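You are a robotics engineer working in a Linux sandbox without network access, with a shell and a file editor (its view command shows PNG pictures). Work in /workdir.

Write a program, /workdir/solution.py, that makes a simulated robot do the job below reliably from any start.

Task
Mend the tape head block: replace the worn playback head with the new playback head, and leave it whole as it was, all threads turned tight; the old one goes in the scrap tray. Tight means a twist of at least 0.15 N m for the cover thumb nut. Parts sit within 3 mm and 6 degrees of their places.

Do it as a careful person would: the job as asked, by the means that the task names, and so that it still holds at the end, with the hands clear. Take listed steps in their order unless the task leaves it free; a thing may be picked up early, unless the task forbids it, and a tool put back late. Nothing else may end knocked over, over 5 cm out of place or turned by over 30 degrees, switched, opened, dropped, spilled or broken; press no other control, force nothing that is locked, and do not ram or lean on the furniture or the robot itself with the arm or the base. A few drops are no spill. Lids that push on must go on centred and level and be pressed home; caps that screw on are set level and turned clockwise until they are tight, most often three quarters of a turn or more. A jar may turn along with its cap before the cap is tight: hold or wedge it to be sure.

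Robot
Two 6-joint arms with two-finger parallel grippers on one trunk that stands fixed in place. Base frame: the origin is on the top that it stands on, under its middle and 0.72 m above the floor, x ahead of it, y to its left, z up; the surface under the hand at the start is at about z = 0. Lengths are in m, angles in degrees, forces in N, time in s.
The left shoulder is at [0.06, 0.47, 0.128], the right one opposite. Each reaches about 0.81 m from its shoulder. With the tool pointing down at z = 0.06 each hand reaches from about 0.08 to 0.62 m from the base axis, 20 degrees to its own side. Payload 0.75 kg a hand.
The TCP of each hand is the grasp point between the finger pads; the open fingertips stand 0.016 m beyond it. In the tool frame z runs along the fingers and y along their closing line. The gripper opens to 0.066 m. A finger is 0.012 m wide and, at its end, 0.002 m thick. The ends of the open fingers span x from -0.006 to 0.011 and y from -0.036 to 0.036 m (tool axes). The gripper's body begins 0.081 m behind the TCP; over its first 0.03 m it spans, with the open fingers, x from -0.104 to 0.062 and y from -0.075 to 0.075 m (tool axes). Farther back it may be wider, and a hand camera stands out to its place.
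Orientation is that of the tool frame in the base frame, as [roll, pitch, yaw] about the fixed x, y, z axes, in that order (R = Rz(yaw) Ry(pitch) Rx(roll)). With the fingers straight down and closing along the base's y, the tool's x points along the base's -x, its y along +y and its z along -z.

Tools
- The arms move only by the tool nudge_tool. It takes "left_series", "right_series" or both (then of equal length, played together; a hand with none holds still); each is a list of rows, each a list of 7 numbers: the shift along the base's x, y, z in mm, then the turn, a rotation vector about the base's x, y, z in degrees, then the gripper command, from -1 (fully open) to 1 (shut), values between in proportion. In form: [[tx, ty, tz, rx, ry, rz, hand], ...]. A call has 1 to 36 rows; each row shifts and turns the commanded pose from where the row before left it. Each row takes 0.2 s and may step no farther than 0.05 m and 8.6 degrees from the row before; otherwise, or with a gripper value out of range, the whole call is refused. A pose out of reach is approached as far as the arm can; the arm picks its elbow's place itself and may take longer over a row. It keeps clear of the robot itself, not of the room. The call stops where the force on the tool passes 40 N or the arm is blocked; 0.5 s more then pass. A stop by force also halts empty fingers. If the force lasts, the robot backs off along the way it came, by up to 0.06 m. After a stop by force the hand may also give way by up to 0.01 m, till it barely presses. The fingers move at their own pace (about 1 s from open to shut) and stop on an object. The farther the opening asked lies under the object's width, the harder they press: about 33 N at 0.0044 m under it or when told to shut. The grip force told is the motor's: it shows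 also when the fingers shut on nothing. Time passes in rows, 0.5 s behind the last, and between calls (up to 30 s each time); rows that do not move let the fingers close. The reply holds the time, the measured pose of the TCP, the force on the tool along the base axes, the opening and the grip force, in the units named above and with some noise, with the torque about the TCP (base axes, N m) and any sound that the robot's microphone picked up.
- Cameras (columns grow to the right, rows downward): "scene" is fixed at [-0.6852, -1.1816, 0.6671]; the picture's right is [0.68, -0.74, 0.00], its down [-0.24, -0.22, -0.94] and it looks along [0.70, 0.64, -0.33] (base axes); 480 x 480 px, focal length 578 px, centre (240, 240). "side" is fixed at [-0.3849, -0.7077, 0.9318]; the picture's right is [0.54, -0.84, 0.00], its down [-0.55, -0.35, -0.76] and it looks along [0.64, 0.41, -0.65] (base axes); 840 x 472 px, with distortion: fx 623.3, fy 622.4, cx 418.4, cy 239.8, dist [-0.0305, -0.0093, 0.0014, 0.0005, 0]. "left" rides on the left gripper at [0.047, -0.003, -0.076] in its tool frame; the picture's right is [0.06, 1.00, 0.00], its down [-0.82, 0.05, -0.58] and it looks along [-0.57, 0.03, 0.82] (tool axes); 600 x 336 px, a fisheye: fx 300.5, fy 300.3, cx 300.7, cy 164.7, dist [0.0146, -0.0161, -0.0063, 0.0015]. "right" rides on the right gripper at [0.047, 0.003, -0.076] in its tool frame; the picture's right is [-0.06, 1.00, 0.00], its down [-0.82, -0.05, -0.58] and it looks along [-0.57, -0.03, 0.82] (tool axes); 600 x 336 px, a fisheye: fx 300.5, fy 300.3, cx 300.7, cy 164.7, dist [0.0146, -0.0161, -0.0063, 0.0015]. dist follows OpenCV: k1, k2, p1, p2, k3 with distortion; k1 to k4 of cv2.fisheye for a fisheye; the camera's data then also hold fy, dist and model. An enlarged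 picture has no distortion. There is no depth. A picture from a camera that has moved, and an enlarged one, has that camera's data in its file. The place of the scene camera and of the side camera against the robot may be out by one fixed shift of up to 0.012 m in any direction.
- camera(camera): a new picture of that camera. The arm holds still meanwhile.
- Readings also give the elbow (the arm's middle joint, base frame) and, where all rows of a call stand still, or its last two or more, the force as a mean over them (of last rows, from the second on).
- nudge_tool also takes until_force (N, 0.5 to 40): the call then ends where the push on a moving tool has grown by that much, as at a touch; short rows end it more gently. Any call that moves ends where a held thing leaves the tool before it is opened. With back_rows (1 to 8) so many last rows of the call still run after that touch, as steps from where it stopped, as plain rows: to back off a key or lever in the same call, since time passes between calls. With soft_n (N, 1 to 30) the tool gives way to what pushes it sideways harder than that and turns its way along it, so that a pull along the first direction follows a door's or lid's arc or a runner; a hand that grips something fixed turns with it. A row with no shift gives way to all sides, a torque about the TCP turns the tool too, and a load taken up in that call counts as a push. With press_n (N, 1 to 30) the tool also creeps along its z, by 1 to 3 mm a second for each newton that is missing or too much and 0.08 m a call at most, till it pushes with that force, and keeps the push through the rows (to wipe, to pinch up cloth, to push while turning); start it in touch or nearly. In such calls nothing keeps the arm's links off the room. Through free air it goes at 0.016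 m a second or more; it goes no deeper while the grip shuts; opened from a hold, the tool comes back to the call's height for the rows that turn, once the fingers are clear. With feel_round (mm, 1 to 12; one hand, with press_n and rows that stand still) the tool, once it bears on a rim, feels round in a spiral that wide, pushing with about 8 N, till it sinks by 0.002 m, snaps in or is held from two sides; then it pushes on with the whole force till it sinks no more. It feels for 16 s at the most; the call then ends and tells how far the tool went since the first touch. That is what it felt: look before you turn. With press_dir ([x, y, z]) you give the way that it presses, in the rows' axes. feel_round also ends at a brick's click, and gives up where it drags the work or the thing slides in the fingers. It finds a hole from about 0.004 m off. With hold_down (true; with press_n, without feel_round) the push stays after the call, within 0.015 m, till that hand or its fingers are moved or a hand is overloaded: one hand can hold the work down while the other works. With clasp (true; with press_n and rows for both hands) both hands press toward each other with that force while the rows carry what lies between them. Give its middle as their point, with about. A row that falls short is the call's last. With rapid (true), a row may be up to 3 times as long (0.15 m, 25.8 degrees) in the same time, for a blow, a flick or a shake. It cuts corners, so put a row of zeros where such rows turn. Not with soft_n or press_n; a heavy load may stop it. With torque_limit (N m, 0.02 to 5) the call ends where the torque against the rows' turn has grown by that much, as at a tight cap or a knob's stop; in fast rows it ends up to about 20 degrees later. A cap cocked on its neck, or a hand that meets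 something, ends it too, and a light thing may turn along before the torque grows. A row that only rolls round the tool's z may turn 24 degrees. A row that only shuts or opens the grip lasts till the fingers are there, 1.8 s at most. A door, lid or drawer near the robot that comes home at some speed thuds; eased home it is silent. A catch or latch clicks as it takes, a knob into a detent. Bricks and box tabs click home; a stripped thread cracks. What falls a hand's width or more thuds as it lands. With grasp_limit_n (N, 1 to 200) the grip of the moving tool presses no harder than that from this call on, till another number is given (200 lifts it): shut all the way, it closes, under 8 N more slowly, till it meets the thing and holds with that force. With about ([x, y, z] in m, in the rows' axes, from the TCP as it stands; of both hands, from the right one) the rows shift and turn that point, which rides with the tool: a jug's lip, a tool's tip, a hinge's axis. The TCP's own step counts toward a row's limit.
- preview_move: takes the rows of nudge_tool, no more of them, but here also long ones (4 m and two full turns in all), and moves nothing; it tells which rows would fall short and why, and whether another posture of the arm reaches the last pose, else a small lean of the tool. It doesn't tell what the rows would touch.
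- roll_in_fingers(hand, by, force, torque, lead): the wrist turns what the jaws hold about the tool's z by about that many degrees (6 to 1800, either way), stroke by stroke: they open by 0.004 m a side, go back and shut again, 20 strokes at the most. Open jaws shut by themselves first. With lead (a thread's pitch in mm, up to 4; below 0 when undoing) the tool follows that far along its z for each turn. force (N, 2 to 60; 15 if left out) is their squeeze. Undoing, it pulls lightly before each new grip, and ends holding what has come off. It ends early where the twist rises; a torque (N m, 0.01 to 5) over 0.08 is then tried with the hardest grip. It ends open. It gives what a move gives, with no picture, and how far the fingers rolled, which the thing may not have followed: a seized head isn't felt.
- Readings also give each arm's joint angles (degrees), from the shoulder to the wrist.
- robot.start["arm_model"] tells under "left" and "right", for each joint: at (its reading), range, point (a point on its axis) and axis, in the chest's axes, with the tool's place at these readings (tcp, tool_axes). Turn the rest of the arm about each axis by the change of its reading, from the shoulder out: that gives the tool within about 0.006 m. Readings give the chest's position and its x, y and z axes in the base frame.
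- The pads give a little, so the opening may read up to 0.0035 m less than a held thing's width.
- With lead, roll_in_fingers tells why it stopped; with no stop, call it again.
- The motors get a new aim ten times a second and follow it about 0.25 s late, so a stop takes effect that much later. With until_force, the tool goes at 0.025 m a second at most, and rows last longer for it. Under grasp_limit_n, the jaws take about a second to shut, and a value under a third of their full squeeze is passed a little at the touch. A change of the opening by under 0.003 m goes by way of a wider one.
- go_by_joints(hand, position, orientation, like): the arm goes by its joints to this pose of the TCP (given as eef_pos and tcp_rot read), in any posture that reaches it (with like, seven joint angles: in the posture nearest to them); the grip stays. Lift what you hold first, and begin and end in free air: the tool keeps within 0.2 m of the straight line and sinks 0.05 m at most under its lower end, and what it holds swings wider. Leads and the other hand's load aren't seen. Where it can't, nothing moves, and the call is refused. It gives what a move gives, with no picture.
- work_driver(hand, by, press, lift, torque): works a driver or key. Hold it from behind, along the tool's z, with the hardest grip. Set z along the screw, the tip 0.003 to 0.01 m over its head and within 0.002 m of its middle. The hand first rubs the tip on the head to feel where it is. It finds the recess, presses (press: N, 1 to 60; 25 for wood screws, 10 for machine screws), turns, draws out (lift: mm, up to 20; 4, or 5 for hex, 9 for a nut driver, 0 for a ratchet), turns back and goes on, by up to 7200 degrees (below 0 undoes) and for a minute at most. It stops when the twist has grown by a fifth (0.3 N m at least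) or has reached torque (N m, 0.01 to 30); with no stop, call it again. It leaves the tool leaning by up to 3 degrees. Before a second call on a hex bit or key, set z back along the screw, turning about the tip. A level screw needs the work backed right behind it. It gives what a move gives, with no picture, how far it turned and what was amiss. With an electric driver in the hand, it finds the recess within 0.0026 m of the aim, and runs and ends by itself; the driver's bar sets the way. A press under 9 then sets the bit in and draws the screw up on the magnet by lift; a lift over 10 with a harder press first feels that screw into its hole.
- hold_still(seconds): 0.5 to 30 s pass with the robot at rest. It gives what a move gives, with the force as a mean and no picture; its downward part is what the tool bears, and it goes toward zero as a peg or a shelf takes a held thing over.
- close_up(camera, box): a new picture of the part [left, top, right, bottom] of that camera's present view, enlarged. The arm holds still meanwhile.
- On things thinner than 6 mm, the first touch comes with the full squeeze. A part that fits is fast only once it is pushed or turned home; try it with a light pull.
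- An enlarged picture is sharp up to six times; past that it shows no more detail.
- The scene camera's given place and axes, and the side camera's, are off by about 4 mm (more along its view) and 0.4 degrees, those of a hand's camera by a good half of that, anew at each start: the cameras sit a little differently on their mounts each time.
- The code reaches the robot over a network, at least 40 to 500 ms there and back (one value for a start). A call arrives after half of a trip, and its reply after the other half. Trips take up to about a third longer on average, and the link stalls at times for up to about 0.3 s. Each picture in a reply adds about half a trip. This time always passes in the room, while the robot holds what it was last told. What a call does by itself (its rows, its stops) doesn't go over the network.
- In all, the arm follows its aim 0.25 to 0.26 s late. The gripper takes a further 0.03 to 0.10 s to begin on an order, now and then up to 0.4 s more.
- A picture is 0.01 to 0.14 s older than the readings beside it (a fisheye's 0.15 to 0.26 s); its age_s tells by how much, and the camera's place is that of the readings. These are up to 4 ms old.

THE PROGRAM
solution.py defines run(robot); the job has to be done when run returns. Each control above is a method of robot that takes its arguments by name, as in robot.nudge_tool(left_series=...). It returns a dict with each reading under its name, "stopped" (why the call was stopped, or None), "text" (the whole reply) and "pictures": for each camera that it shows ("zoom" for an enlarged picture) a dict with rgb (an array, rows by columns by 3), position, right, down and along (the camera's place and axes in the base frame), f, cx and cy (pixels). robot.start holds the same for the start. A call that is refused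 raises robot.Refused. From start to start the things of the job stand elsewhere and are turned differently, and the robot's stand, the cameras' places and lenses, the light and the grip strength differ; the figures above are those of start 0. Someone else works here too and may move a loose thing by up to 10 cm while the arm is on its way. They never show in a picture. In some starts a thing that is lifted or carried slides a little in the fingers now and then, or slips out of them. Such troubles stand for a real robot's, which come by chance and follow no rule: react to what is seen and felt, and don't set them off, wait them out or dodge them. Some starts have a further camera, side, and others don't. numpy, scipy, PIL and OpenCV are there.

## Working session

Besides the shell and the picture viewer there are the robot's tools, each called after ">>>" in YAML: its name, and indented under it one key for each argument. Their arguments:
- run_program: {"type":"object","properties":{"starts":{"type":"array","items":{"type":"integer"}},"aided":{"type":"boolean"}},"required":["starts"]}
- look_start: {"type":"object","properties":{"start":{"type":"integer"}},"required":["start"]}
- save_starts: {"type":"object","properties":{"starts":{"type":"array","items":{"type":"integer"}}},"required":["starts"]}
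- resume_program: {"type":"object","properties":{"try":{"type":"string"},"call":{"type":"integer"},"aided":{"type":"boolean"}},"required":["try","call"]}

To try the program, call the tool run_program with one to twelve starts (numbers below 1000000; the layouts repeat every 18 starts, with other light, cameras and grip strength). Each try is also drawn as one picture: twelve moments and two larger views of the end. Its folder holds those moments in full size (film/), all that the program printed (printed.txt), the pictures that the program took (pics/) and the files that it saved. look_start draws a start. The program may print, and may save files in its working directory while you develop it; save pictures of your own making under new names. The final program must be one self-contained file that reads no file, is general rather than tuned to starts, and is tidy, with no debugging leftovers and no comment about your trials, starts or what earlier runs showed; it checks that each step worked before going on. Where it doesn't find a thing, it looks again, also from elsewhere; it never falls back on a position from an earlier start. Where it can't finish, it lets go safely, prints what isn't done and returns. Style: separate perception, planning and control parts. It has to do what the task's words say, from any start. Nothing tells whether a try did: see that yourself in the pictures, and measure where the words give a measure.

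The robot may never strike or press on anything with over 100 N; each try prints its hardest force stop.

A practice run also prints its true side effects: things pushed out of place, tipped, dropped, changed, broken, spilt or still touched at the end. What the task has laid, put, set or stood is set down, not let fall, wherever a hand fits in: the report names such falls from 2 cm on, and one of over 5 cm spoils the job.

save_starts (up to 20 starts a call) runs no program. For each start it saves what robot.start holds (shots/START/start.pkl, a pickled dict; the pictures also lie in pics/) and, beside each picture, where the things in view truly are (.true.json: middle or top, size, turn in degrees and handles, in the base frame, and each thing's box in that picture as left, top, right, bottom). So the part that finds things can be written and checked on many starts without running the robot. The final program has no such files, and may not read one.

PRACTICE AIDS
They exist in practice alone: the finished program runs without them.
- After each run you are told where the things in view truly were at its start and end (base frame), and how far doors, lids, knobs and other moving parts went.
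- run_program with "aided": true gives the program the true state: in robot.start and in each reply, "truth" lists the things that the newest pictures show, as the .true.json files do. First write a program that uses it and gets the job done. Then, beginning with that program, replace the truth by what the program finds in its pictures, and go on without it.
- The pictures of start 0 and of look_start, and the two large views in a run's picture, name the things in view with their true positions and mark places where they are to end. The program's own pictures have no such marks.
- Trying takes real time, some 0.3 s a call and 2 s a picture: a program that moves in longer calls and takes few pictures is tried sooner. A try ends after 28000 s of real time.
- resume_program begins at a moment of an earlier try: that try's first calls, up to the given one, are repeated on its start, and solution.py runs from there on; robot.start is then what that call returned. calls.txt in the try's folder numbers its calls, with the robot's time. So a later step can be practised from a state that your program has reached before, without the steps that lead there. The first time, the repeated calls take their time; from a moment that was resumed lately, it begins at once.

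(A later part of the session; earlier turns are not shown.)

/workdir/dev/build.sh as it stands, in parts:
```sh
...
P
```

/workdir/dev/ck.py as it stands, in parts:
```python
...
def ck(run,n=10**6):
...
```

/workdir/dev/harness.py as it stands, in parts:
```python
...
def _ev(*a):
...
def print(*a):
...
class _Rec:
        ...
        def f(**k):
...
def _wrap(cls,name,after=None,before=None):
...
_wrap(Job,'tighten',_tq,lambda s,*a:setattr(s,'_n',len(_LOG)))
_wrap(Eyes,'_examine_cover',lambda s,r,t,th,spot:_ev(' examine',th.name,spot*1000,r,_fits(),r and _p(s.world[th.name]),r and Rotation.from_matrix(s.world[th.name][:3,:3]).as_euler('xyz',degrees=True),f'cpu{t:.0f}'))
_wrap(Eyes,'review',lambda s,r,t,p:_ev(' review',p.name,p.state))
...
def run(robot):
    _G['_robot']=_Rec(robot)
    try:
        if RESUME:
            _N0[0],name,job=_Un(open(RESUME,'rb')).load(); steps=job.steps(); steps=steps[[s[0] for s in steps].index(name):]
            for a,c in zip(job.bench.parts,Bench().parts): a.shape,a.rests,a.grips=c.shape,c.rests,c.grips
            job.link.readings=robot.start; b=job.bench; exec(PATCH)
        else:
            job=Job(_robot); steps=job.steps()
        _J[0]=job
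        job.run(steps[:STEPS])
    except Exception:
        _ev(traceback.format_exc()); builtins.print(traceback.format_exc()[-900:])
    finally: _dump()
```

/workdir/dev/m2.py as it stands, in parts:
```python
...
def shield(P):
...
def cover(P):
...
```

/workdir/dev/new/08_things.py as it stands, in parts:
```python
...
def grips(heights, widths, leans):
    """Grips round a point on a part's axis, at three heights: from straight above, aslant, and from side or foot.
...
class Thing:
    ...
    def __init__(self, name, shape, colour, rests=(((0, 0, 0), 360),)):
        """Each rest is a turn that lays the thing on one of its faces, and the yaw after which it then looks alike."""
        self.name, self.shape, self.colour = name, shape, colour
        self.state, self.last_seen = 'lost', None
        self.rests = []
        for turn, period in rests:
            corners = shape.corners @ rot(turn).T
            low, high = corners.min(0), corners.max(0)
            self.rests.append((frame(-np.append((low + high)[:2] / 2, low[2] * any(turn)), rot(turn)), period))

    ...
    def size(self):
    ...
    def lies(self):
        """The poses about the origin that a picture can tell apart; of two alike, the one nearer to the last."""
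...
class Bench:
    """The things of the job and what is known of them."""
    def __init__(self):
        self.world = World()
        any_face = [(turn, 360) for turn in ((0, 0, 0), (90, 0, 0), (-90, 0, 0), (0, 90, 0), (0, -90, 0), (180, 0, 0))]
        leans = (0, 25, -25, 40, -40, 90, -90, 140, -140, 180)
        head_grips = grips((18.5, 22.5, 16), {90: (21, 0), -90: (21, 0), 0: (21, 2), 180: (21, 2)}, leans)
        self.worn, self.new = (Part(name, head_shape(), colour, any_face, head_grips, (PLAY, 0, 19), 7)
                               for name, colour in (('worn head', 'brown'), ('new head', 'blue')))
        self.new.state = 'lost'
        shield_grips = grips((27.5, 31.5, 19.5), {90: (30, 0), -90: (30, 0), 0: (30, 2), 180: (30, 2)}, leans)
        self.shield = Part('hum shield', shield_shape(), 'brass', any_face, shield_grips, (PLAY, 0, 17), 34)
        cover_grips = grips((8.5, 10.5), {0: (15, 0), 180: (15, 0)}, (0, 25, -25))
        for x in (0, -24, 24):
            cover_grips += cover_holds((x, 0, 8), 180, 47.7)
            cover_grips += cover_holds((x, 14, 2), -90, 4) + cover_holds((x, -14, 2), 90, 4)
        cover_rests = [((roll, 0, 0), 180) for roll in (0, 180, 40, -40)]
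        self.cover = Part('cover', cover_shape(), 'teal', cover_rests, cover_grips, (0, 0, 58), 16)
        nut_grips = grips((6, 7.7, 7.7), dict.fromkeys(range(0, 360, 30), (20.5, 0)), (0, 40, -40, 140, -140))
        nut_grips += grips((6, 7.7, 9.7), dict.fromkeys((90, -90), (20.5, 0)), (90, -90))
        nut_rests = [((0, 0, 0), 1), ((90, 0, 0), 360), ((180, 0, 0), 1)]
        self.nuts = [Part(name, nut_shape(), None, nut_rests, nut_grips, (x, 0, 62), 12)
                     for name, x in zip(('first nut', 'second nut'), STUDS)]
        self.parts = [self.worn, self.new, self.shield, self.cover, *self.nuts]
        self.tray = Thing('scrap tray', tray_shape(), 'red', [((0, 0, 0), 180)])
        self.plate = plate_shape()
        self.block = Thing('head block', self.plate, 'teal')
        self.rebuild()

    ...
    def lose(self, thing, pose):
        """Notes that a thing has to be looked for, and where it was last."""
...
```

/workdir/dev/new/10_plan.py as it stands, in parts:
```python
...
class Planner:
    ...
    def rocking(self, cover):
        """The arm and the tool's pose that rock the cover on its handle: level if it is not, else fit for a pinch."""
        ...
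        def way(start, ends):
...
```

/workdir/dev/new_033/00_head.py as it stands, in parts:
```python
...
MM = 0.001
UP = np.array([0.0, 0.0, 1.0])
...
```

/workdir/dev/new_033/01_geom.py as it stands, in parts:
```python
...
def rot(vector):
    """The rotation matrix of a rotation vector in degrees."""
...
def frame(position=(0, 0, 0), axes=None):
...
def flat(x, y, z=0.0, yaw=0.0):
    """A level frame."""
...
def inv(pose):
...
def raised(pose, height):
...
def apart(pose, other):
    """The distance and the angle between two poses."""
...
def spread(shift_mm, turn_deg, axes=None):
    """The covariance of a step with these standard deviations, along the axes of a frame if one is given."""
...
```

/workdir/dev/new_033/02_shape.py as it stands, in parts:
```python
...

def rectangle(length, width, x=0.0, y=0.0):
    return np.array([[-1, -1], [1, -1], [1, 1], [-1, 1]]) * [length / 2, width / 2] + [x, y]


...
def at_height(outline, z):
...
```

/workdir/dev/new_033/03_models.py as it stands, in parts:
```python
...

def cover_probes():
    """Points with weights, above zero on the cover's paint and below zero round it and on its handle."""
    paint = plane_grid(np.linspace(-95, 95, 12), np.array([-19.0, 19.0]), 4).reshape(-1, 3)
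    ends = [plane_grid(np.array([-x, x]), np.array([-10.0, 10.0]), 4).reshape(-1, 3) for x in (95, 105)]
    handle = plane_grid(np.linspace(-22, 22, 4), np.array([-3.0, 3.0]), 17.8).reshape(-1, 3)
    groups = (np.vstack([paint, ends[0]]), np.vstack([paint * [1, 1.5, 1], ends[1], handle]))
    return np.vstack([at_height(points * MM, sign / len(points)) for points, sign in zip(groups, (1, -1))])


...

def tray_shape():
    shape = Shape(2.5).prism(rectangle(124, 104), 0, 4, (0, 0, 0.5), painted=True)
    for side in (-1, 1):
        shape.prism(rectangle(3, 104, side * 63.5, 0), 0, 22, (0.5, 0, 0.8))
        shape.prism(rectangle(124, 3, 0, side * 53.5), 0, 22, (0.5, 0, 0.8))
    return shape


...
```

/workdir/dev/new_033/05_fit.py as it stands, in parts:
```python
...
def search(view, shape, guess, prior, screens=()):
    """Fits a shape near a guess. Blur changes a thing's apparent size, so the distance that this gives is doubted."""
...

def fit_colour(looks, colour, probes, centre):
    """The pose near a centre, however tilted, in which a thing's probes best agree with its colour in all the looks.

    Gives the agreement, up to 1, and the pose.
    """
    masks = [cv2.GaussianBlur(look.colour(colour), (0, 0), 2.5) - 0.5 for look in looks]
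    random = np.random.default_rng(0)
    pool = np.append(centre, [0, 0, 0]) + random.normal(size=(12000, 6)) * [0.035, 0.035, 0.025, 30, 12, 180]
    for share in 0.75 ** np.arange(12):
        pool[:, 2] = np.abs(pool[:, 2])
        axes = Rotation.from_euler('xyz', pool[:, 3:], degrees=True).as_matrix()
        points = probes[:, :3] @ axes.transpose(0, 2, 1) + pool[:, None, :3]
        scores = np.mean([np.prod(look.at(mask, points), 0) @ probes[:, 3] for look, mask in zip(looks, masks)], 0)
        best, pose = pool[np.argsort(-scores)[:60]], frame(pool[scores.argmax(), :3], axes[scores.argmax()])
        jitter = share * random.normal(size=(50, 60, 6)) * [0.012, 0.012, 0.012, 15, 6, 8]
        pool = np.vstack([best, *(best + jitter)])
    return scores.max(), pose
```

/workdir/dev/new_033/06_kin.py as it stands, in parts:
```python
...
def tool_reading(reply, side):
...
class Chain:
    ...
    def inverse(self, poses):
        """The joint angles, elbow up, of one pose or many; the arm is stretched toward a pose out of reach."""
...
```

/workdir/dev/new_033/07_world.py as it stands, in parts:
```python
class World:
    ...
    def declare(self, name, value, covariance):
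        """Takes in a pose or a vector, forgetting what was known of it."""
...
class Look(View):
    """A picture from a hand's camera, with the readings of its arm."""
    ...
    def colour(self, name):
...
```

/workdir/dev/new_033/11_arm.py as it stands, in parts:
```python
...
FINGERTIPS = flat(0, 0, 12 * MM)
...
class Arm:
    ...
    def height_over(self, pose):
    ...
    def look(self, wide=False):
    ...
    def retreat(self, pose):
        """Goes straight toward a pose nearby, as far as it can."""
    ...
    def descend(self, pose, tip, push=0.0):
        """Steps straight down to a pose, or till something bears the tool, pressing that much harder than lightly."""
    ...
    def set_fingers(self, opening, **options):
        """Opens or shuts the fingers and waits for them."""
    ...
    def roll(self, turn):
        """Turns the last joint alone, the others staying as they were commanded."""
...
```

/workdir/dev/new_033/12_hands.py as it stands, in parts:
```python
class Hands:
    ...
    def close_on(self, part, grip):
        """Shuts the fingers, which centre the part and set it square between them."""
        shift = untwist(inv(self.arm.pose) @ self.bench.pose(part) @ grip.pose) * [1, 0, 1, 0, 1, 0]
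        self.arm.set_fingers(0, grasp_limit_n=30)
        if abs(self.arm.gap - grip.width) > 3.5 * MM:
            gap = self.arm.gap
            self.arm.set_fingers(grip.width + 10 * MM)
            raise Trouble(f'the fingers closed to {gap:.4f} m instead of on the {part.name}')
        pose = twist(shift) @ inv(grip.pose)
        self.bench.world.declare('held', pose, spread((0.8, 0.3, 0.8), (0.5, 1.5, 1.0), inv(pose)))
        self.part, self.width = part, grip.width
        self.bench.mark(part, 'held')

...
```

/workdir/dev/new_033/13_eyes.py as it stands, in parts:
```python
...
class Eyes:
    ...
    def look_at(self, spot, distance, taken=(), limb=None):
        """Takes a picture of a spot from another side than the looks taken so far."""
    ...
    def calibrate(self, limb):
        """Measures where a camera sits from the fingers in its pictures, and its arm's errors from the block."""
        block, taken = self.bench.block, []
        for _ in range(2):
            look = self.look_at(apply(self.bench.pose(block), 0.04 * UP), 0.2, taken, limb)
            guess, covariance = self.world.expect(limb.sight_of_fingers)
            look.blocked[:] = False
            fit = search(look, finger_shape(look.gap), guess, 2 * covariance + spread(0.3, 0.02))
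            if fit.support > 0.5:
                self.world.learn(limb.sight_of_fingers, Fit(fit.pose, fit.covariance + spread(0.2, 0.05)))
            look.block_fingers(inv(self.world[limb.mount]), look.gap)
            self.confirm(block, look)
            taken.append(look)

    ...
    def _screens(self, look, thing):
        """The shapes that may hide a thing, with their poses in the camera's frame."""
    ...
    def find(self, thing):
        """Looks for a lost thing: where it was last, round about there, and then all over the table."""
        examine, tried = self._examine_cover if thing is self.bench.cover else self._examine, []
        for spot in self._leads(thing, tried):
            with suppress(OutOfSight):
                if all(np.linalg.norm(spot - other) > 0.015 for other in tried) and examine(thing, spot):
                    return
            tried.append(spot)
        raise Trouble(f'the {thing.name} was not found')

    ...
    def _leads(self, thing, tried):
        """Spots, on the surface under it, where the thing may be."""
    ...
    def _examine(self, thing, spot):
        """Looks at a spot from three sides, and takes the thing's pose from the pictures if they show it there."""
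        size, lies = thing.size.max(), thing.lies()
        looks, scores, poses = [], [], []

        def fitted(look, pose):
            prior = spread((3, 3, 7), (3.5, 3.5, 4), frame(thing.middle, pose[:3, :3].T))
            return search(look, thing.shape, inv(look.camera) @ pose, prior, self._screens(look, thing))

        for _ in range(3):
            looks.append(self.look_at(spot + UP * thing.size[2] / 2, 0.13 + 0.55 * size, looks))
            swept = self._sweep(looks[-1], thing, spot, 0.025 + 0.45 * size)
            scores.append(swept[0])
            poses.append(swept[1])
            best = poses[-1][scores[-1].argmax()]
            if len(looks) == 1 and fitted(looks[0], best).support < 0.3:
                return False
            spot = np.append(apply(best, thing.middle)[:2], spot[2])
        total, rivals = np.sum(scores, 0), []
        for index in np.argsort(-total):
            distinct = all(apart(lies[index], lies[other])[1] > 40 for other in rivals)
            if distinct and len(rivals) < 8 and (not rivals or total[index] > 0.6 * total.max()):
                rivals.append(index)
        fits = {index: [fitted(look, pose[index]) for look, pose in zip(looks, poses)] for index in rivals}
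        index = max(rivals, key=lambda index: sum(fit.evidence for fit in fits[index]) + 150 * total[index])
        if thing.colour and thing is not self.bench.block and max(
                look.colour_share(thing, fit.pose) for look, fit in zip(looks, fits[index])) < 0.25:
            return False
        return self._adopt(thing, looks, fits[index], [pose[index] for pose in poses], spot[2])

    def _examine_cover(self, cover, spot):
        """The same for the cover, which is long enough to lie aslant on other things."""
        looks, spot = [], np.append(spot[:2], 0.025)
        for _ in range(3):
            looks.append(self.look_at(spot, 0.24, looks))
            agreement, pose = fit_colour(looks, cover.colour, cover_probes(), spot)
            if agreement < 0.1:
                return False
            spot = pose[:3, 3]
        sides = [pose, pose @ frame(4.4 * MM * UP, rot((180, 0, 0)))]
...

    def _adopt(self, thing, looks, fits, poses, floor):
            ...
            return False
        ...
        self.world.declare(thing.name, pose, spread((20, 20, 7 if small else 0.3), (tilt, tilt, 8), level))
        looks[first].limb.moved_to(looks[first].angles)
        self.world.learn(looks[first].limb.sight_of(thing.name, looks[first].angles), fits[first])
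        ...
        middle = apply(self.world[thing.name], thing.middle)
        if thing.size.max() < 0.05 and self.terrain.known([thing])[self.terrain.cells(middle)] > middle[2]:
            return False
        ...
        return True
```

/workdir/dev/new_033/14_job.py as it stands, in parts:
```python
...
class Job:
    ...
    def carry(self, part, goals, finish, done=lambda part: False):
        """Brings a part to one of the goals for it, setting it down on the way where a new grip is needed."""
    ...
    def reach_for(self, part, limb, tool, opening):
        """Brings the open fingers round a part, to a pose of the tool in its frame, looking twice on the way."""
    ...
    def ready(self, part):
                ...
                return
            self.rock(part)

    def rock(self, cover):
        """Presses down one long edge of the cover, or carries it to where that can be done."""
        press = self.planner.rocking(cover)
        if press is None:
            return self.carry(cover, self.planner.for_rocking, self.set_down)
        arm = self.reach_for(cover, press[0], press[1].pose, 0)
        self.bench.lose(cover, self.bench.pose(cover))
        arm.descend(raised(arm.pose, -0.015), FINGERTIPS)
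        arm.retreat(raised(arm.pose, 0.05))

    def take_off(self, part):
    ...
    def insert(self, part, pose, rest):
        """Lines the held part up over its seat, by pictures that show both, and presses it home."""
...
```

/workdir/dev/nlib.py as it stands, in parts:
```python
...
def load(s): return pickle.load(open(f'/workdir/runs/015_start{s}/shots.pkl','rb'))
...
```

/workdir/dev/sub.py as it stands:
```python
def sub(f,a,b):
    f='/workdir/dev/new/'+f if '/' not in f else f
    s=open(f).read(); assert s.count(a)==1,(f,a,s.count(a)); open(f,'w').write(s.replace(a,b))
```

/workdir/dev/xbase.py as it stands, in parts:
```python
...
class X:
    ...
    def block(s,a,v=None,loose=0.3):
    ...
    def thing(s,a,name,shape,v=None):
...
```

```bash
cd /workdir; cat > /tmp/e6.py <<'E'
import sys; sys.path.insert(0,'/workdir/dev')
from sub import sub
sub('03_models.py','''def cover_probes():
    """Points with weights, above zero on the cover's paint and below zero round it and on its handle."""
''','''def cover_blob():
''')
sub('03_models.py','''    groups = (np.vstack([paint, ends[0]]), np.vstack([paint * [1, 1.5, 1], ends[1], handle]))
    return np.vstack([at_height(points * MM, sign / len(points)) for points, sign in zip(groups, (1, -1))])
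''','''    twins = [np.eye(4), frame(4.4 * MM * UP, rot((180, 0, 0)))]
    return Blob(np.vstack([paint, ends[0]]), np.vstack([paint * [1, 1.5, 1], ends[1], handle]), twins)
''')
sub('03_models.py','''def tray_shape():''','''def shield_blob():
    rim = np.array([point for point in np.ndindex(3, 3, 3) if point.count(1) < 2]) - 1
    twins = [frame(axes=axes) @ flat(0, 0, -19.5 * MM) for axes in Rotation.create_group('O').as_matrix()]
    return Blob(14.0 * rim, 22.0 * rim, twins)


def tray_shape():''')
sub('02_shape.py','''def rectangle(''','''class Blob:
    """A thing as its colour alone shows it: points on and off that colour, and the thing's poses that fit them."""

    def __init__(self, on, off, twins):
        self.points, self.twins = np.vstack([on, off]) * MM, twins
        self.weights = np.repeat([1 / len(on), -1 / len(off)], [len(on), len(off)])


def rectangle(''')
sub('05_fit.py','''def fit_colour(looks, colour, probes, centre):
    """The pose near a centre, however tilted, in which a thing's probes best agree with its colour in all the looks.''','''def fit_colour(looks, colour, blob, centre):
    """The pose near a centre, however tilted, in which a blob best agrees with its colour in all the looks.''')
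sub('05_fit.py',"[0.035, 0.035, 0.025, 30, 12, 180]","[0.035, 0.035, 0.025, 30, 16, 180]")
sub('05_fit.py',"probes[:, :3] @ axes","blob.points @ axes")
sub('05_fit.py',"@ probes[:, 3] for","@ blob.weights for")
sub('08_things.py','''        self.state, self.last_seen = 'lost', None
''','''        self.state, self.last_seen, self.blob = 'lost', None, None
''')
sub('08_things.py','''        nut_grips = grips((6, 7.7, 7.7)''','''        self.shield.blob, self.cover.blob = shield_blob(), cover_blob()
        nut_grips = grips((6, 7.7, 7.7)''')
sub('13_eyes.py','''        examine, tried = self._examine_cover if thing is self.bench.cover else self._examine, []
        for spot in self._leads(thing, tried):
            with suppress(OutOfSight):
                if all(np.linalg.norm(spot - other) > 0.015 for other in tried) and examine(thing, spot):
                    return
''','''        ways, tried = [self._examine] * (thing is not self.bench.cover) + [self._examine_aslant] * bool(thing.blob), []
        for spot in self._leads(thing, tried):
            with suppress(OutOfSight):
                if all(np.linalg.norm(spot - old) > 0.015 for old in tried) and any(way(thing, spot) for way in ways):
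                    return
''')
s=open('/workdir/dev/new/13_eyes.py').read()
a=s.index('    def _examine_cover'); b=s.index('        looks[first].limb.moved_to')
s=s[:a]+'''    def _examine_aslant(self, part, spot):
        """The same for a part that may lean on other things, beginning with the patch of its colour."""
        looks, spot = [], spot + 0.025 * UP
        for _ in range(3):
            looks.append(self.look_at(spot, 0.13 + 0.55 * part.size.max(), looks))
            agreement, pose = fit_colour(looks, part.colour, part.blob, spot)
            if agreement < 0.1:
                return False
            spot = pose[:3, 3]
        levers = np.maximum(np.roll(part.size, 1), np.roll(part.size, 2))
        prior = spread(3, np.maximum(np.degrees(4.5 * MM / levers), 2), frame(part.middle))
        rivals = [(pose @ twin, [search(look, part.shape, inv(look.camera) @ pose @ twin, prior,
                                        self._screens(look, part)) for look in looks]) for twin in part.blob.twins]
        pose, fits = max(rivals, key=lambda rival: sum(fit.evidence for fit in rival[1]))
        return self._adopt(part, looks, fits, [pose] * len(looks), 0.0, 6)

    def _adopt(self, thing, looks, fits, poses, floor, tilt):
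        """Takes in a thing that was found, with that much doubt in its tilt.

        The looks together tell whether it lies on the floor or on something.
        """
        first = int(np.argmax([fit.support for fit in fits]))
        pose, small = poses[first], thing in self.bench.parts
        expected = thing.last_seen is not None and apart(thing.last_seen, pose)[0] < 0.03
        least = 0.55 if thing is self.bench.shield else 0.38 if thing.colour or expected else 0.48
        if np.median([fit.support for fit in fits]) < least:
            return False
        level = frame(axes=pose[:3, :3].T)
        self.world.declare(thing.name, pose, spread((20, 20, 7 if small else 0.3), (tilt, tilt, 8), level))
'''+s[b:]
open('/workdir/dev/new/13_eyes.py','w').write(s)
sub('13_eyes.py','''        return self._adopt(thing, looks, fits[index], [pose[index] for pose in poses], spot[2])''','''        tilt = 4 if lies[index][2, 2] < 0.9 else 0.5 if thing in self.bench.parts else 0.05
        return self._adopt(thing, looks, fits[index], [pose[index] for pose in poses], spot[2], tilt)''')
sub('13_eyes.py',"if thing.size.max() < 0.05 and self","if small and not thing.blob and self")
sub('12_hands.py','''            self.arm.set_fingers(grip.width + 10 * MM)
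''','''            self.arm.set_fingers(grip.width + 10 * MM)
            if part.state == 'loose':
                self.bench.lose(part, self.bench.pose(part))
''')
sub('14_job.py','''            self.rock(part)

    def rock(self, cover):
        """Presses down one long edge of the cover, or carries it to where that can be done."""
        press = self.planner.rocking(cover)
        if press is None:
            return self.carry(cover, self.planner.for_rocking, self.set_down)
        arm = self.reach_for(cover, press[0], press[1].pose, 0)
        self.bench.lose(cover, self.bench.pose(cover))
        arm.descend(raised(arm.pose, -0.015), FINGERTIPS)
        arm.retreat(raised(arm.pose, 0.05))
''','''            if not self.rock(part):
                self.carry(part, self.planner.for_rocking, self.set_down)

    def rock(self, cover):
        """Presses down one long edge of the cover; tells whether it gave way."""
        press = self.planner.rocking(cover)
        if press is None:
            return False
        arm = self.reach_for(cover, press[0], press[1].pose, 0)
        self.bench.lose(cover, self.bench.pose(cover))
        goal = raised(arm.pose, -0.015)
        arm.descend(goal, FINGERTIPS)
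        gave_way = arm.height_over(goal) < 6 * MM
        arm.retreat(raised(arm.pose, 0.05))
        return gave_way
''')
sub('/workdir/dev/harness.py',"_wrap(Eyes,'_examine_cover',lambda s,r,t,th,spot:_ev(' examine',","_wrap(Eyes,'_examine_aslant',lambda s,r,t,th,spot:_ev(' aslant',")
sub('/workdir/dev/harness.py',"a.shape,a.rests,a.grips=c.shape,c.rests,c.grips","a.shape,a.rests,a.grips,a.blob=c.shape,c.rests,c.grips,c.blob\n            job.bench.block.blob=job.bench.tray.blob=None")
E
python /tmp/e6.py; awk 'length>120{print FILENAME": "FNR}' dev/new/*.py; sed -n 226,232p runs/033_start231/calls.txt; grep -n "^#21[0-3] " runs/033_start231/events.txt | cut -c1-150
PATCH="_N0[0]=228; b.lose(b.shield,flat(0.1596,-0.1633,0.0876,-72)); job.hands.arm.reset_aim(); job.hands.arm.retreat(raised(job.hands.arm.pose,0.03))" dev/build.sh dev /workdir/runs/033_start231/ck_212.pkl 1
```

```text
226 584.8 s close_up
227 588.9 s nudge_tool
228 590.3 s nudge_tool
229 591.3 s nudge_tool
230 593.3 s nudge_tool
231 595.2 s nudge_tool
232 595.3 s close_up
176:#210 t552   bycolour 0.75 [ 261.4 -549.9    0. ] [  2.8   0.3 -68.9]
177:#211 t556   swing r 7 top 123 miss [-1.1  2.3 -1.2]
178:#212 t556   bycolour 0.80 [ 261.9 -550.7    0. ] [ -1.6  -0.1 110.6]
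179:#212 t556   fits 0.80/180 0.92/242 0.86/216 0.82/132 0.97/184 0.91/166
180:#212 t556   see cover r True 0.79/180[ 0.3 -0.3 -0.6][-0.4 -0.3  0.3] [ 261.4 -549.7   -0.7] yaw111 up1.00
181:#212 t556   see cover r True 0.80/216[-0.6 -0.2  0.2][ 0.   0.3 -0.1] [ 261.6 -549.7   -0.8] yaw111 up1.00
182:#212 t556  examine cover [ 255.4 -548.2    0. ] True  [ 261.4 -549.7   -0.1] yaw111 up1.00 [  0.1  -0.3 110.9] cpu6
183:#212 t556 STEP take off the hum shield cpu75
184:#212 t556  plan hum shield right final [ 120. -296.    0.] yaw0 up1.00 grip z [ 0.  0. -1.] q [ 71. -20. 149.   0.  51. -19.] cpu1.3
185:#213 t567   swing r 28 top 131 miss [-1.6  2.   1.8]
2462 lines
```

>>> resume_program:
  try: "033_start231"
  call: 228
  aided: true

```text
start 231: the program ran to its end; ended at 725 s after 51 calls; force stops 0; side effects: none; picture: runs/034_start231/film.png
truly, at the start (base frame, m): head block plate middle [0.193, -0.057, 0.037], turned -106.0 degrees; tape guide middle [0.176, 0.031, 0.032], turned -106.0 degrees; tape guide middle [0.131, -0.123, 0.032], turned -106.0 degrees; hum shield middle [0.18, -0.103, 0.037], turned -106.0 degrees; head cover middle [0.193, -0.057, 0.067], turned -106.0 degrees; erase head middle [0.206, -0.011, 0.035], turned -106.0 degrees; record head middle [0.193, -0.057, 0.035], turned -106.0 degrees; playback head middle [0.36, -0.146, 0.016], turned 159.0 degrees; cover thumb nut middle [0.218, 0.027, 0.069], turned -106.0 degrees; cover thumb nut middle [0.168, -0.142, 0.069], turned -106.0 degrees; worn playback head middle [0.18, -0.103, 0.035], turned -106.0 degrees; scrap top [0.212, 0.181, 0.004], turned -92.0 degrees; spare head board middle [0.248, -0.261, 0.009], turned -116.0 degrees; head block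 leaflet middle [0.476, -0.407, 0.133], turned -81.0 degrees; scrap tray middle [0.212, 0.181, 0.011], turned -92.0 degrees
truly, at the end (base frame, m): head block plate middle [0.193, -0.057, 0.037], turned -106.0 degrees; tape guide middle [0.176, 0.031, 0.032], turned -106.0 degrees; tape guide middle [0.131, -0.123, 0.032], turned -106.0 degrees; hum shield middle [0.194, -0.363, 0.02], turned 150.0 degrees; head cover middle [0.269, -0.548, 0.009], turned 113.0 degrees; erase head middle [0.206, -0.011, 0.035], turned -106.0 degrees; record head middle [0.193, -0.057, 0.035], turned -106.0 degrees; playback head middle [0.36, -0.146, 0.016], turned 159.0 degrees; cover thumb nut middle [0.336, 0.106, 0.008], turned 17.0 degrees; cover thumb nut middle [0.12, -0.222, 0.008], turned 11.0 degrees; worn playback head middle [0.18, -0.103, 0.035], turned -106.0 degrees; scrap top [0.212, 0.181, 0.004], turned -92.0 degrees; head block leaflet middle [0.476, -0.407, 0.133], turned -81.0 degrees; spare head board middle [0.247, -0.26, 0.009], turned -116.0 degrees; scrap tray middle [0.212, 0.181, 0.011], turned -92.0 degrees
#278 The head block is mended.
```

```bash
cd /workdir; grep -vE "swing|settle" runs/034_start231/events.txt | cut -c1-700; cat dev/vf.py | head -30
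```

```text
#230 t591 STEP take off the hum shield cpu1
#238 t616   colour 0.77
#238 t616   colour 0.36
#238 t616   colour 0.68
#238 t616  examine hum shield [ 242.6 -290.1    0. ] False 0.40/132 0.28/92 0.32/66 0.46/123 0.28/92 0.38/75 0.45/119 0.40/132 0.30/109 0.36/97 0.29/98 0.43/79 0.42/132 0.40/132 0.36/66 0.35/112 0.40/132 0.26/111 0.33/98 0.18/113 0.30/65 0.51/110 0.34/167 0.35/67 0.29/182 False cpu7
#240 t621   bycolour 0.70 [ 239.8 -226.9    0.1] [  16.6   22.9 -123. ]
#242 t624   bycolour 0.52 [ 235.1 -229.2    0.1] [ 13.2  26.3 155.6]
#244 t630   bycolour 0.44 [ 231.3 -234.4    1.3] [ 48.3  22.1 154.1]
#244 t630  aslant hum shield [ 242.6 -290.1    0. ] False 0.17/205 0.25/173 0.09/126 0.19/157 0.29/144 0.16/74 0.17/155 0.19/102 0.11/125 0.30/96 0.28/70 0.15/74 0.34/175 0.31/72 0.13/73 0.20/165 0.21/105 0.11/135 0.19/164 0.23/122 0.13/161 0.27/122 0.28/73 0.10/104 0.34/170 0.34/118 0.19/71 0.13/146 0.25/129 0.10/104 0.24/149 0.22/119 0.11/72 0.31/124 0.28/71 0.22/98 0.20/165 0.19/106 0.12/134 0.25/97 0.28/72 0.18/108 0.30/95 0.30/120 0.16/74 0.30/96 0.27/70 0.21/99 0.34/175 0.39/96 0.07/58 0.21/177 0.20/135 0.19/71 0.30/124 0.28/71 0.18/71 0.18/211 0.20/165 0.12/134 0.14/152 0.22/109 0.09/154 0.26/227 0.23/104 0.07/124 0.23/156 0.29/144 0.26/100 0.20/157 0.22/129 0.16/74 False False cpu12
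#252 t663   colour 0.73
#252 t663   colour 0.68
#252 t663   colour 0.7
#252 t663  examine hum shield [ 182.1 -145.3   16. ] False 0.41/138 0.30/113 0.57/117 0.30/92 0.41/138 0.58/75 0.21/83 0.30/83 0.57/117 0.24/118 0.33/83 0.57/117 0.30/92 0.47/90 0.25/58 0.19/56 0.34/98 0.67/75 0.24/84 0.26/131 0.46/157 0.26/121 0.41/84 0.44/95 0.30/68 False cpu6
#254 t669   bycolour 0.78 [ 177.3 -147.3   47.9] [  34.6  -13.9 -137.5]
#256 t674   bycolour 0.64 [ 177.  -146.6   46.1] [ -47.7   33.7 -153.3]
#258 t679   bycolour 0.65 [ 177.8 -143.9   36.3] [ 22.3 -14.1  95.6]
#258 t679   fits 0.44/161 0.54/156 0.47/107 0.44/132 0.60/124 0.47/107 0.51/120 0.65/118 0.70/46 0.54/90 0.63/84 0.64/46 0.30/133 0.17/64 0.46/49 0.25/170 0.36/118 0.54/47 0.31/130 0.39/100 0.43/48 0.37/86 0.16/66 0.45/49 0.33/132 0.50/86 0.47/49 0.36/126 0.28/103 0.33/100 0.29/171 0.30/119 0.31/87 0.40/90 0.37/118 0.47/49 0.29/131 0.40/100 0.43/48 0.39/85 0.24/118 0.44/49 0.42/128 0.63/84 0.70/46 0.53/90 0.49/117 0.70/46 0.30/134 0.28/82 0.48/50 0.29/132 0.40/119 0.30/89 0.34/92 0.50/86 0.47/49 0.30/166 0.40/164 0.30/94 0.40/110 0.38/92 0.50/49 0.31/155 0.30/95 0.51/50 0.45/133 0.49/156 0.47/107 0.42/170 0.60/124 0.46/107
#258 t679   see hum shield r True 0.57/121[ 7.7 -5.7  4.8][ -9.5 -11.1   0.1] [ 166.7 -147.6   23.8] yaw-83 up0.84
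#258 t679   see hum shield r True 0.65/118[ 0.2  0.6 -0.4][ 0.2 -0.6 -0.6] [ 166.8 -147.8   23.7] yaw-84 up0.85
#258 t679  aslant hum shield [ 182.1 -145.3   16. ] True  [ 166.8 -147.8   23.7] yaw-84 up0.85 [-32.2   1.5 -83.6] cpu11
#258 t679  plan hum shield right final [ 192. -368.    0.] yaw150 up1.00 grip z [-0.   0.4 -0.9] q [ 46.  -4. 138.  -6.  70. -11.] cpu1.5
#260 t692   see hum shield r True 0.69/58[-0.2  0.7 -1.2][-0.1 -0.  -0.1] [ 167.1 -147.7   23.6] yaw-84 up0.84
#262 t694   see hum shield r True 0.81/61[-0.   0.5 -1.1][-0.   0.1 -0.3] [ 167.5 -147.7   23.4] yaw-84 up0.84
#265 t698  closed hum shield 0.03 33.2
#267 t700   see held r True 0.88/42[-0.1 -0.3 -0.8][-0.2  0.  -0.2] [-10.6  -0.1  40.7] yaw90 up-0.90
#267 t700  plan hum shield right final [ 192. -368.    0.] yaw150 up1.00 grip z [-0.   0.4 -0.9] q [ 46.  -4. 138.  -6.  70. -11.] cpu1.3
#269 t707   see held r True 0.87/42[-0.  -0.1 -1.8][-0.2 -0.   0.2] [-10.7  -0.   40.8] yaw90 up-0.90
#276 t717   descend 0.0 3.3,1.2,7.6 3.5,1.6,5.4 1.6,2.4,4.3 -0.4,1.4,3.7 0.2,1.4,1.1 -0.6,0.9,0.5 F [-3, -1, -1, -2, 2, 2]
#278 t720 ** The head block is mended.
#278 t720 STEP free the hands cpu53
#278 t720 STEP clear the hands cpu53
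# vf.py run_folder out.png [scale] n[:k[,k]][@l,t,r,b] ... : draws the fits made on the pictures of these calls
import sys,pickle,glob,cv2,numpy as np
from PIL import Image
run,out=sys.argv[1:3]; scale=float(sys.argv[3]); F=pickle.load(open(run+'/fits.pkl','rb')); ims=[]
cols=[(0,255,0),(255,255,0),(0,255,255),(255,0,255),(255,128,0),(80,80,255)]
ns=[int(l.split()[0]) for l in open(run+'/calls.txt') if l.split()[-1] in ('close_up','camera')]
files=sorted((f for f in glob.glob(run+'/pics/*.png') if '/000_' not in f),key=lambda f:int(f.split('/')[-1].split('_')[0]))
if len(ns)!=len(files): print('calls',len(ns),'files',len(files))
file=dict(zip(ns[::-1],files[::-1]))
for a in sys.argv[4:]:
    box=None
    if '@' in a: a,b=a.split('@'); box=[int(x) for x in b.split(',')]
    n,*ks=a.split(':'); n=int(n)
    f=[file[n]]
    im=np.array(Image.open(f[0]).convert('RGB')); box=box or [0,0,im.shape[1],im.shape[0]]
    im=cv2.resize(im[box[1]:box[3],box[0]:box[2]],None,fx=scale,fy=scale,interpolation=cv2.INTER_CUBIC)
    fs=[x for x in F if x[1]==n]
    print(n,[(i,x[2],round(x[5],2)) for i,x in enumerate(fs)])
    if ks: fs=[fs[int(k)] for k in ks[0].split(',') if k]
    for i,x in enumerate(fs):
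        if len(x)>6:
            for p in x[7]:
                q=((p-box[:2]+0.5)*scale-0.5)*16; cv2.circle(im,(int(q[0]),int(q[1])),12,cols[i%6],-1,cv2.LINE_AA,4)
    cv2.putText(im,str(n),(4,16),0,0.55,(255,0,0),2); ims.append(im)
H=max(i.shape[0] for i in ims);W=max(i.shape[1] for i in ims); c=min(len(ims),max(1,1700//W)); r=(len(ims)+c-1)//c
M=np.zeros((H*r,W*c,3),np.uint8)
for k,i in enumerate(ims): M[(k//c)*H:(k//c)*H+i.shape[0],(k%c)*W:(k%c)*W+i.shape[1]]=i
Image.fromarray(M).save(out)
```

```bash
cd /workdir; python dev/vf.py runs/034_start231 /tmp/a.png 0.9 254:-1 256:-1 258:-1 | cut -c1-100
```

```text
calls 82 files 18
254 [(0, 406, np.float64(0.44)), (1, 406, np.float64(0.44)), (2, 406, np.float64(0.51)), (3, 406, np
256 [(0, 406, np.float64(0.54)), (1, 406, np.float64(0.6)), (2, 406, np.float64(0.65)), (3, 406, np.
258 [(0, 406, np.float64(0.47)), (1, 406, np.float64(0.47)), (2, 406, np.float64(0.7)), (3, 406, np.
```

View /tmp/a.png

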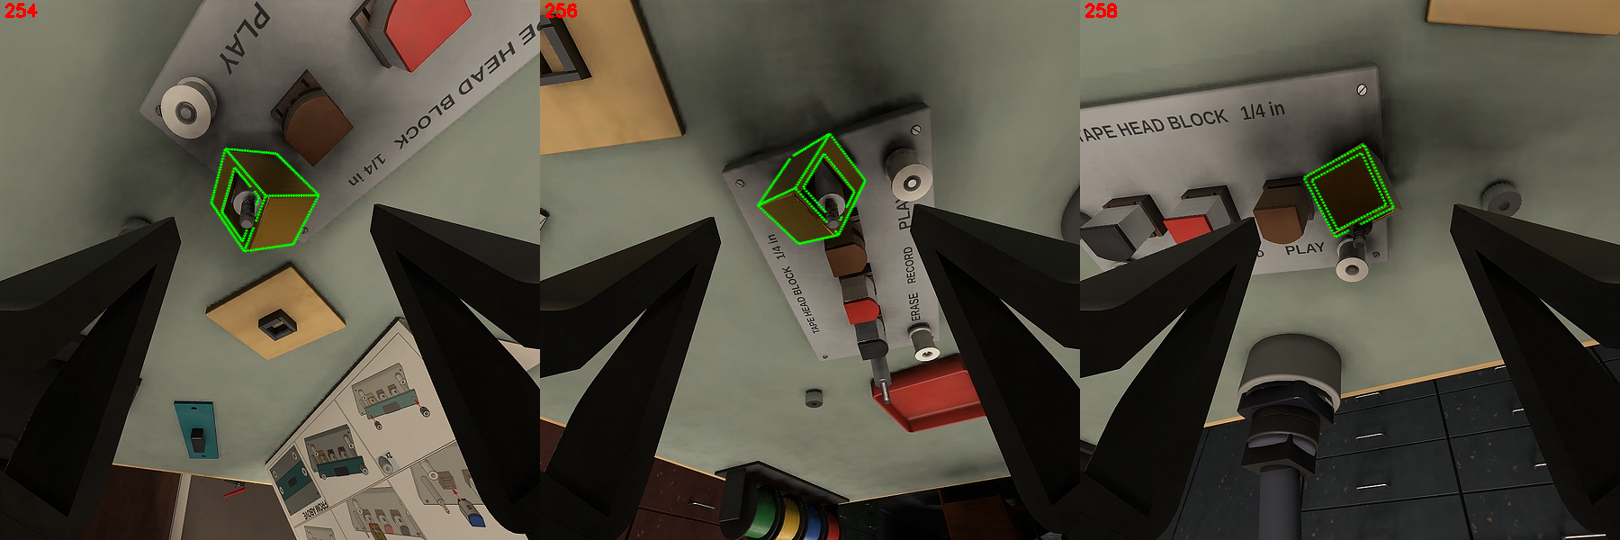

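```bash
cd /workdir; cat > /tmp/e7.py <<'E'
import sys; sys.path.insert(0,'/workdir/dev')
from sub import sub
sub('13_eyes.py','''        rivals = [(pose @ twin, [search(look, part.shape, inv(look.camera) @ pose @ twin, prior,
                                        self._screens(look, part)) for look in looks]) for twin in part.blob.twins]
        pose, fits = max(rivals, key=lambda rival: sum(fit.evidence for fit in rival[1]))
        return self._adopt(part, looks, fits, [pose] * len(looks), 0.0, 6)
''','''        for _ in range(2):
            rivals = [([search(look, part.shape, inv(look.camera) @ pose @ twin, prior, self._screens(look, part))
                        for look in looks], twin) for twin in part.blob.twins]
            fits, twin = max(rivals, key=lambda rival: sum(fit.evidence for fit in rival[0]))
            poses = [look.camera @ fit.pose for look, fit in zip(looks, fits)]
            pose = poses[np.argmax([fit.evidence for fit in fits])] @ inv(twin)
        return self._adopt(part, looks, fits, poses, 0.0, 4)
''')
E
python /tmp/e7.py; cat > /tmp/t12.py <<'E'
import sys; sys.path.insert(0,'/workdir/dev')
from ck import *
import nlib
run='/workdir/runs/034_start231'
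job=ck('/workdir/runs/033_start231',212); b=job.bench
for a,c in zip(b.parts,Bench().parts): a.shape,a.rests,a.grips,a.blob=c.shape,c.rests,c.grips,c.blob
L=pickle.load(open(run+'/log.pkl','rb'))
files=sorted((f for f in glob.glob(run+'/pics/*.png') if '/000_' not in f),key=lambda f:int(f.split('/')[-1].split('_')[0]))
ns=[i for i,x in enumerate(L) if x[0] in('close_up','camera')]
print(len(ns),len(files))
def lk(n):
    i=n-229; side=L[i][1]['camera']; r=next(L[k][2] for k in range(i,0,-1) if 'time' in L[k][2])
    limb=[l for l in job.planner.limbs if l.side==side][0]; f=dict(zip(ns[::-1],files[::-1]))[i]
    p=json.load(open(f[:-4]+'.json')); p['rgb']=np.array(Image.open(f).convert('RGB'))
    return Look(p,limb,limb.chain.inverse(tool_reading(r,side)),r[side+'_finger_gap'])
b.lose(b.shield,None)
looks=iter([lk(n) for n in (254,256,258)]); job.eyes.look_at=lambda *a,**k: next(looks)
ad=job.eyes._adopt
job.eyes._adopt=lambda t,l,f,*a:(print([(x.support,x.length) for x in f]),ad(t,l,f,*a))[1]
t=time.time(); print(job.eyes._examine_aslant(b.shield,np.array([.182,-.145,.016])),time.time()-t)
p=b.world['hum shield']; print(p[:3,3]*1000,Rotation.from_matrix(p[:3,:3]).as_euler('xyz',degrees=True))
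E
python /tmp/t12.py; sed -n 203,207p runs/033_start224/calls.txt; sed -n 255,259p runs/033_start217/calls.txt
```

```text
18 18
[(np.float64(0.5347367976762347), np.float64(120.39432115469268)), (np.float64(0.6507068652892641), np.float64(118.00163608998545)), (np.float64(0.719599946591419), np.float64(46.60512478351596))]
True 15.788832426071167
[ 166.97 -147.59   23.46] [-31.97   1.74 -83.84]
203 541.0 s close_up
204 544.7 s nudge_tool
205 545.9 s nudge_tool
206 546.9 s nudge_tool
207 548.9 s nudge_tool
255 733.5 s close_up
256 739.4 s nudge_tool
257 740.7 s nudge_tool
258 742.0 s nudge_tool
259 744.3 s nudge_tool
```

```bash
cd /workdir; PATCH="_N0[0]=205; b.lose(b.shield,flat(0.2377,-0.2222,0.0606,-68)); job.hands.arm.reset_aim(); job.hands.arm.retreat(raised(job.hands.arm.pose,0.03))" dev/build.sh dev /workdir/runs/033_start224/ck_193.pkl 1
```

```text
2465 lines
```

>>> resume_program:
  try: "033_start224"
  call: 205
  aided: true

```text
start 224: the program ran to its end; ended at 672 s after 57 calls; force stops 0; side effects: none; picture: runs/035_start224/film.png
truly, at the start (base frame, m): head block plate middle [0.152, -0.078, 0.037], turned -89.0 degrees; tape guide middle [0.11, 0.001, 0.032], turned -89.0 degrees; tape guide middle [0.113, -0.159, 0.032], turned -89.0 degrees; hum shield middle [0.153, -0.126, 0.037], turned -89.0 degrees; head cover middle [0.152, -0.078, 0.067], turned -89.0 degrees; erase head middle [0.151, -0.03, 0.035], turned -89.0 degrees; record head middle [0.152, -0.078, 0.035], turned -89.0 degrees; playback head middle [0.277, -0.108, 0.016], turned -128.0 degrees; cover thumb nut middle [0.151, 0.01, 0.069], turned -89.0 degrees; cover thumb nut middle [0.154, -0.166, 0.069], turned -89.0 degrees;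 scrap top [0.207, 0.132, 0.004], turned -104.0 degrees; head block leaflet middle [0.485, -0.406, 0.133], turned -104.0 degrees; scrap tray middle [0.207, 0.132, 0.011], turned -104.0 degrees; spare head board middle [0.169, -0.298, 0.009], turned -118.0 degrees
truly, at the end (base frame, m): head block plate middle [0.152, -0.078, 0.037], turned -89.0 degrees; tape guide middle [0.11, 0.001, 0.032], turned -89.0 degrees; tape guide middle [0.112, -0.159, 0.032], turned -89.0 degrees; hum shield middle [0.293, 0.285, 0.02], turned -149.0 degrees; head cover middle [0.229, -0.613, 0.009], turned 72.0 degrees; erase head middle [0.151, -0.03, 0.035], turned -89.0 degrees; record head middle [0.152, -0.078, 0.035], turned -89.0 degrees; playback head middle [0.277, -0.108, 0.016], turned -128.0 degrees; cover thumb nut middle [0.369, 0.141, 0.008], turned 68.0 degrees; cover thumb nut middle [0.301, -0.254, 0.008], turned -24.0 degrees; worn playback head middle [0.152, -0.126, 0.035], turned -89.0 degrees; scrap top [0.207, 0.132, 0.004], turned -104.0 degrees; head block leaflet middle [0.485, -0.406, 0.133], turned -104.0 degrees; spare head board middle [0.169, -0.298, 0.009], turned -118.0 degrees
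#261 The head block is mended.
```

```bash
cd /workdir; grep -vE "swing|settle|see |colour|fits" runs/035_start224/events.txt | cut -c1-200 | tail -40; PATCH="_N0[0]=257; b.lose(b.cover,flat(0.4187,0.2467,0.088,-69)); job.hands.arm=job.hands.arms[job.planner.limbs[0]]; [a.reset_aim() for a in job.hands.arms.values()]; job.hands.arm.retreat(raised(job.hands.arm.pose,0.03))" dev/build.sh dev /workdir/runs/033_start217/ck_172.pkl 1;  grep -E "^#(17[0-9]|2[0-5][0-9]) .*(plan|swing)" runs/033_start217/events.txt | cut -c1-100 | tail -30
```

```text
#207 t548 STEP take off the hum shield cpu1
#215 t567  examine hum shield [ 266.1 -230.1    0. ] True  [ 266.1 -230.1   39.2] yaw167 up-1.00 cpu7
#217 t573  review second nut loose
#217 t573  plan hum shield right halt [444.   44.3  15.6] yaw180 up0.00 grip z [ 0.  -0.6  0.8] q [ 44.  48.  67.  57.  41. -83.] cpu4.6
#224 t589  closed hum shield 0.0297 33.1
#226 t591  plan hum shield right halt [444.   44.3  15.6] yaw180 up0.00 grip z [ 0.  -0.6  0.8] q [ 44.  49.  67.  57.  41. -83.] cpu4.6
#232 t606   descend 0.0 -3.2,-0.6,4.2 0.4,-0.1,0.9 -0.6,-0.8,-0.8 F [0, 2, 2]
#241 t630  examine hum shield [444.9  65.    0. ] True  [445.6  45.1  15.9] yaw179 up-0.01 cpu8
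#241 t630  plan hum shield left final [336. 244.   0.] yaw-90 up1.00 grip z [-0.  -0.6 -0.8] q [-29.  33.  88. -18.  95. -24.] cpu2.1
#251 t650  closed hum shield 0.03 32.7
#253 t652  plan hum shield left final [300. 280.   0.] yaw-150 up1.00 grip z [ 0.  -0.6 -0.8] q [-45.  28.  97.  10.  94.  12.] cpu1.9
#259 t664   descend 0.0 3.5,-1.1,6.1 0.5,-1.5,0.5 0.6,-1.4,-0.1 F [-1, 10, 4]
#261 t668 ** The head block is mended.
#261 t668 STEP free the hands cpu36
#261 t668 STEP clear the hands cpu36
2465 lines
#172 t538  plan cover left final [552. 352.   0.] yaw120 up1.00 grip z [ 0.  0. -1.] q [-14.  37.  7
#173 t543   swing l 16 top 139 miss [ 1.  -0.1  1.7]
#206 t608  plan cover left final [156.  -44.   17.8] yaw-90 up-1.00 grip z [-0.  0.  1.] q [-79.  36
#211 t624   swing l 3 top 168 miss [ 2.2 -1.3  0. ]
#213 t629   swing l 9 top 168 miss [-0.  -0.2  0.6]
#215 t636   swing l 18 top 330 miss [ 0.1 -0.6  1.5]
#216 t641   swing r 16 top 329 miss [-1.2  0.7 -1. ]
#218 t649   swing r 10 top 173 miss [ 1.5 -1.2 -0.6]
#220 t652   swing r 5 top 115 miss [ 0.5 -0.2  0. ]
#236 t682   swing r 5 top 168 miss [ 0.3  1.2 -0.5]
#238 t687   swing r 11 top 170 miss [ 2.2 -0.4 -1.9]
#240 t695   swing r 23 top 168 miss [-0.5  1.1 -1.4]
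#242 t704   swing r 8 top 154 miss [ 0.5 -2.  -5.7]
#243 t704  plan cover left halt [336.  497.4  15. ] yaw0 up0.77 grip z [ 0. -1. -0.] q [ 36.  19. 12
#244 t712   swing r 19 top 330 miss [ 0.1 -0.7  0.6]
#245 t718   swing l 21 top 329 miss [1.6 0.9 0.5]
#255 t733  plan cover left halt [336.  497.4  15. ] yaw0 up0.77 grip z [-0. -1. -0.] q [ 35.  18. 12
```

>>> resume_program:
  try: "033_start217"
  call: 257
  aided: true

```text
start 217: the program ran to its end; ended at 941 s after 77 calls; force stops 0; side effects: none; picture: runs/036_start217/film.png
truly, at the start (base frame, m): head block plate middle [0.346, 0.04, 0.037], turned 72.0 degrees; tape guide middle [0.36, -0.049, 0.032], turned 72.0 degrees; tape guide middle [0.41, 0.103, 0.032], turned 72.0 degrees; hum shield middle [0.361, 0.085, 0.037], turned 72.0 degrees; head cover middle [0.346, 0.04, 0.067], turned 72.0 degrees; erase head middle [0.331, -0.006, 0.035], turned 72.0 degrees; record head middle [0.346, 0.04, 0.035], turned 72.0 degrees; playback head middle [0.455, 0.161, 0.016], turned 143.0 degrees; cover thumb nut middle [0.318, -0.044, 0.069], turned 72.0 degrees; cover thumb nut middle [0.374, 0.123, 0.069], turned 72.0 degrees; scrap top [0.128, 0.177, 0.004], turned 31.0 degrees; spare head board middle [0.396, 0.325, 0.009], turned 36.0 degrees; scrap tray middle [0.128, 0.177, 0.011], turned 31.0 degrees
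truly, at the end (base frame, m): head block plate middle [0.346, 0.04, 0.037], turned 72.0 degrees; tape guide middle [0.36, -0.049, 0.032], turned 72.0 degrees; tape guide middle [0.41, 0.103, 0.032], turned 74.0 degrees; hum shield middle [0.361, 0.085, 0.037], turned 72.0 degrees; head cover middle [0.197, -0.188, 0.009], turned -120.0 degrees; erase head middle [0.331, -0.006, 0.035], turned 72.0 degrees; record head middle [0.346, 0.04, 0.035], turned 72.0 degrees; playback head middle [0.443, 0.15, 0.011], turned 139.0 degrees; cover thumb nut middle [0.341, -0.153, 0.008], turned 130.0 degrees; cover thumb nut middle [0.272, 0.205, 0.008], turned -145.0 degrees; scrap top [0.128, 0.177, 0.004], turned 31.0 degrees; spare head board middle [0.396, 0.325, 0.009], turned 36.0 degrees; scrap tray middle [0.128, 0.177, 0.011], turned 31.0 degrees
#333 The head block is mended.
```

```bash
cd /workdir; grep -vE "swing|settle|see |colour|fits" runs/036_start217/events.txt | cut -c1-200 | tail -40
```

```text
#260 t735 STEP take off the cover cpu1
#266 t749  aslant cover [418.7 246.7   0. ] False 0.03/99 0.11/173 0.10/239 0.04/67 0.24/139 0.16/194 0.04/98 0.17/166 0.11/238 0.04/67 0.25/141 0.16/193 False False cpu7
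#274 t773  aslant cover [334.7 360.7   0. ] False 0.02/44 0.03/178 0.14/197 0.02/42 0.03/143 0.16/143 0.02/43 0.03/179 0.14/196 0.02/44 0.03/142 0.16/144 False False cpu6
#282 t800  aslant cover [418.7 120.7  16. ] False 0.08/129 0.07/73 0.04/110 0.09/98 0.04/40 0.04/110 0.08/129 0.04/50 0.04/110 0.08/98 0.04/41 0.04/110 False False cpu12
#290 t827  aslant cover [331.7 339.7   0. ] False 0.02/82 0.02/120 0.02/195 0.03/52 0.01/90 0.03/166 0.02/82 0.02/118 0.02/196 0.03/53 0.01/88 0.02/165 False False cpu9
#309 t874  aslant cover [180.  -8.   0.] True  [231.7 -60.6  -0.1] yaw133 up1.00 [  0.    0.2 133.3] cpu8
#312 t888  review new head lost
#314 t893  review first nut loose
#314 t893  plan cover right final [ 192. -188.    0.] yaw60 up1.00 grip z [ 0.  0. -1.] q [ 65.   6. 126.   0.  48.   5.] cpu0.5
#322 t915  closed cover 0.0153 33.3
#324 t917  plan cover right final [ 192. -188.    0.] yaw60 up1.00 grip z [-0. -0. -1.] q [ 65.   6. 126.   0.  49.   5.] cpu0.6
#331 t932   descend 0.0 0.9,-0.4,7.5 2.7,-0.5,2.6 -0.4,-0.4,-0.1 -0.4,-0.3,-0.2 F [-2, 1, 4, 5]
#333 t936 ** The head block is mended.
#333 t936 STEP free the hands cpu57
#333 t936 STEP clear the hands cpu57
```

```bash
cd /workdir; cp -r dev/new dev/new_037; DROPS="{'cover':(0.6,1),'shield':(0.45,1),'nut':(0.2,1),'head':(0.45,1)}" dev/build.sh dev; grep -n "^DROPS\|^STEPS\|^RESUME\|^PATCH" solution.py
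```

```text
2465 lines
2359:RESUME=None
2360:STEPS=None
2361:DROPS={'cover':(0.6,1),'shield':(0.45,1),'nut':(0.2,1),'head':(0.45,1)}
2362:PATCH=''
```

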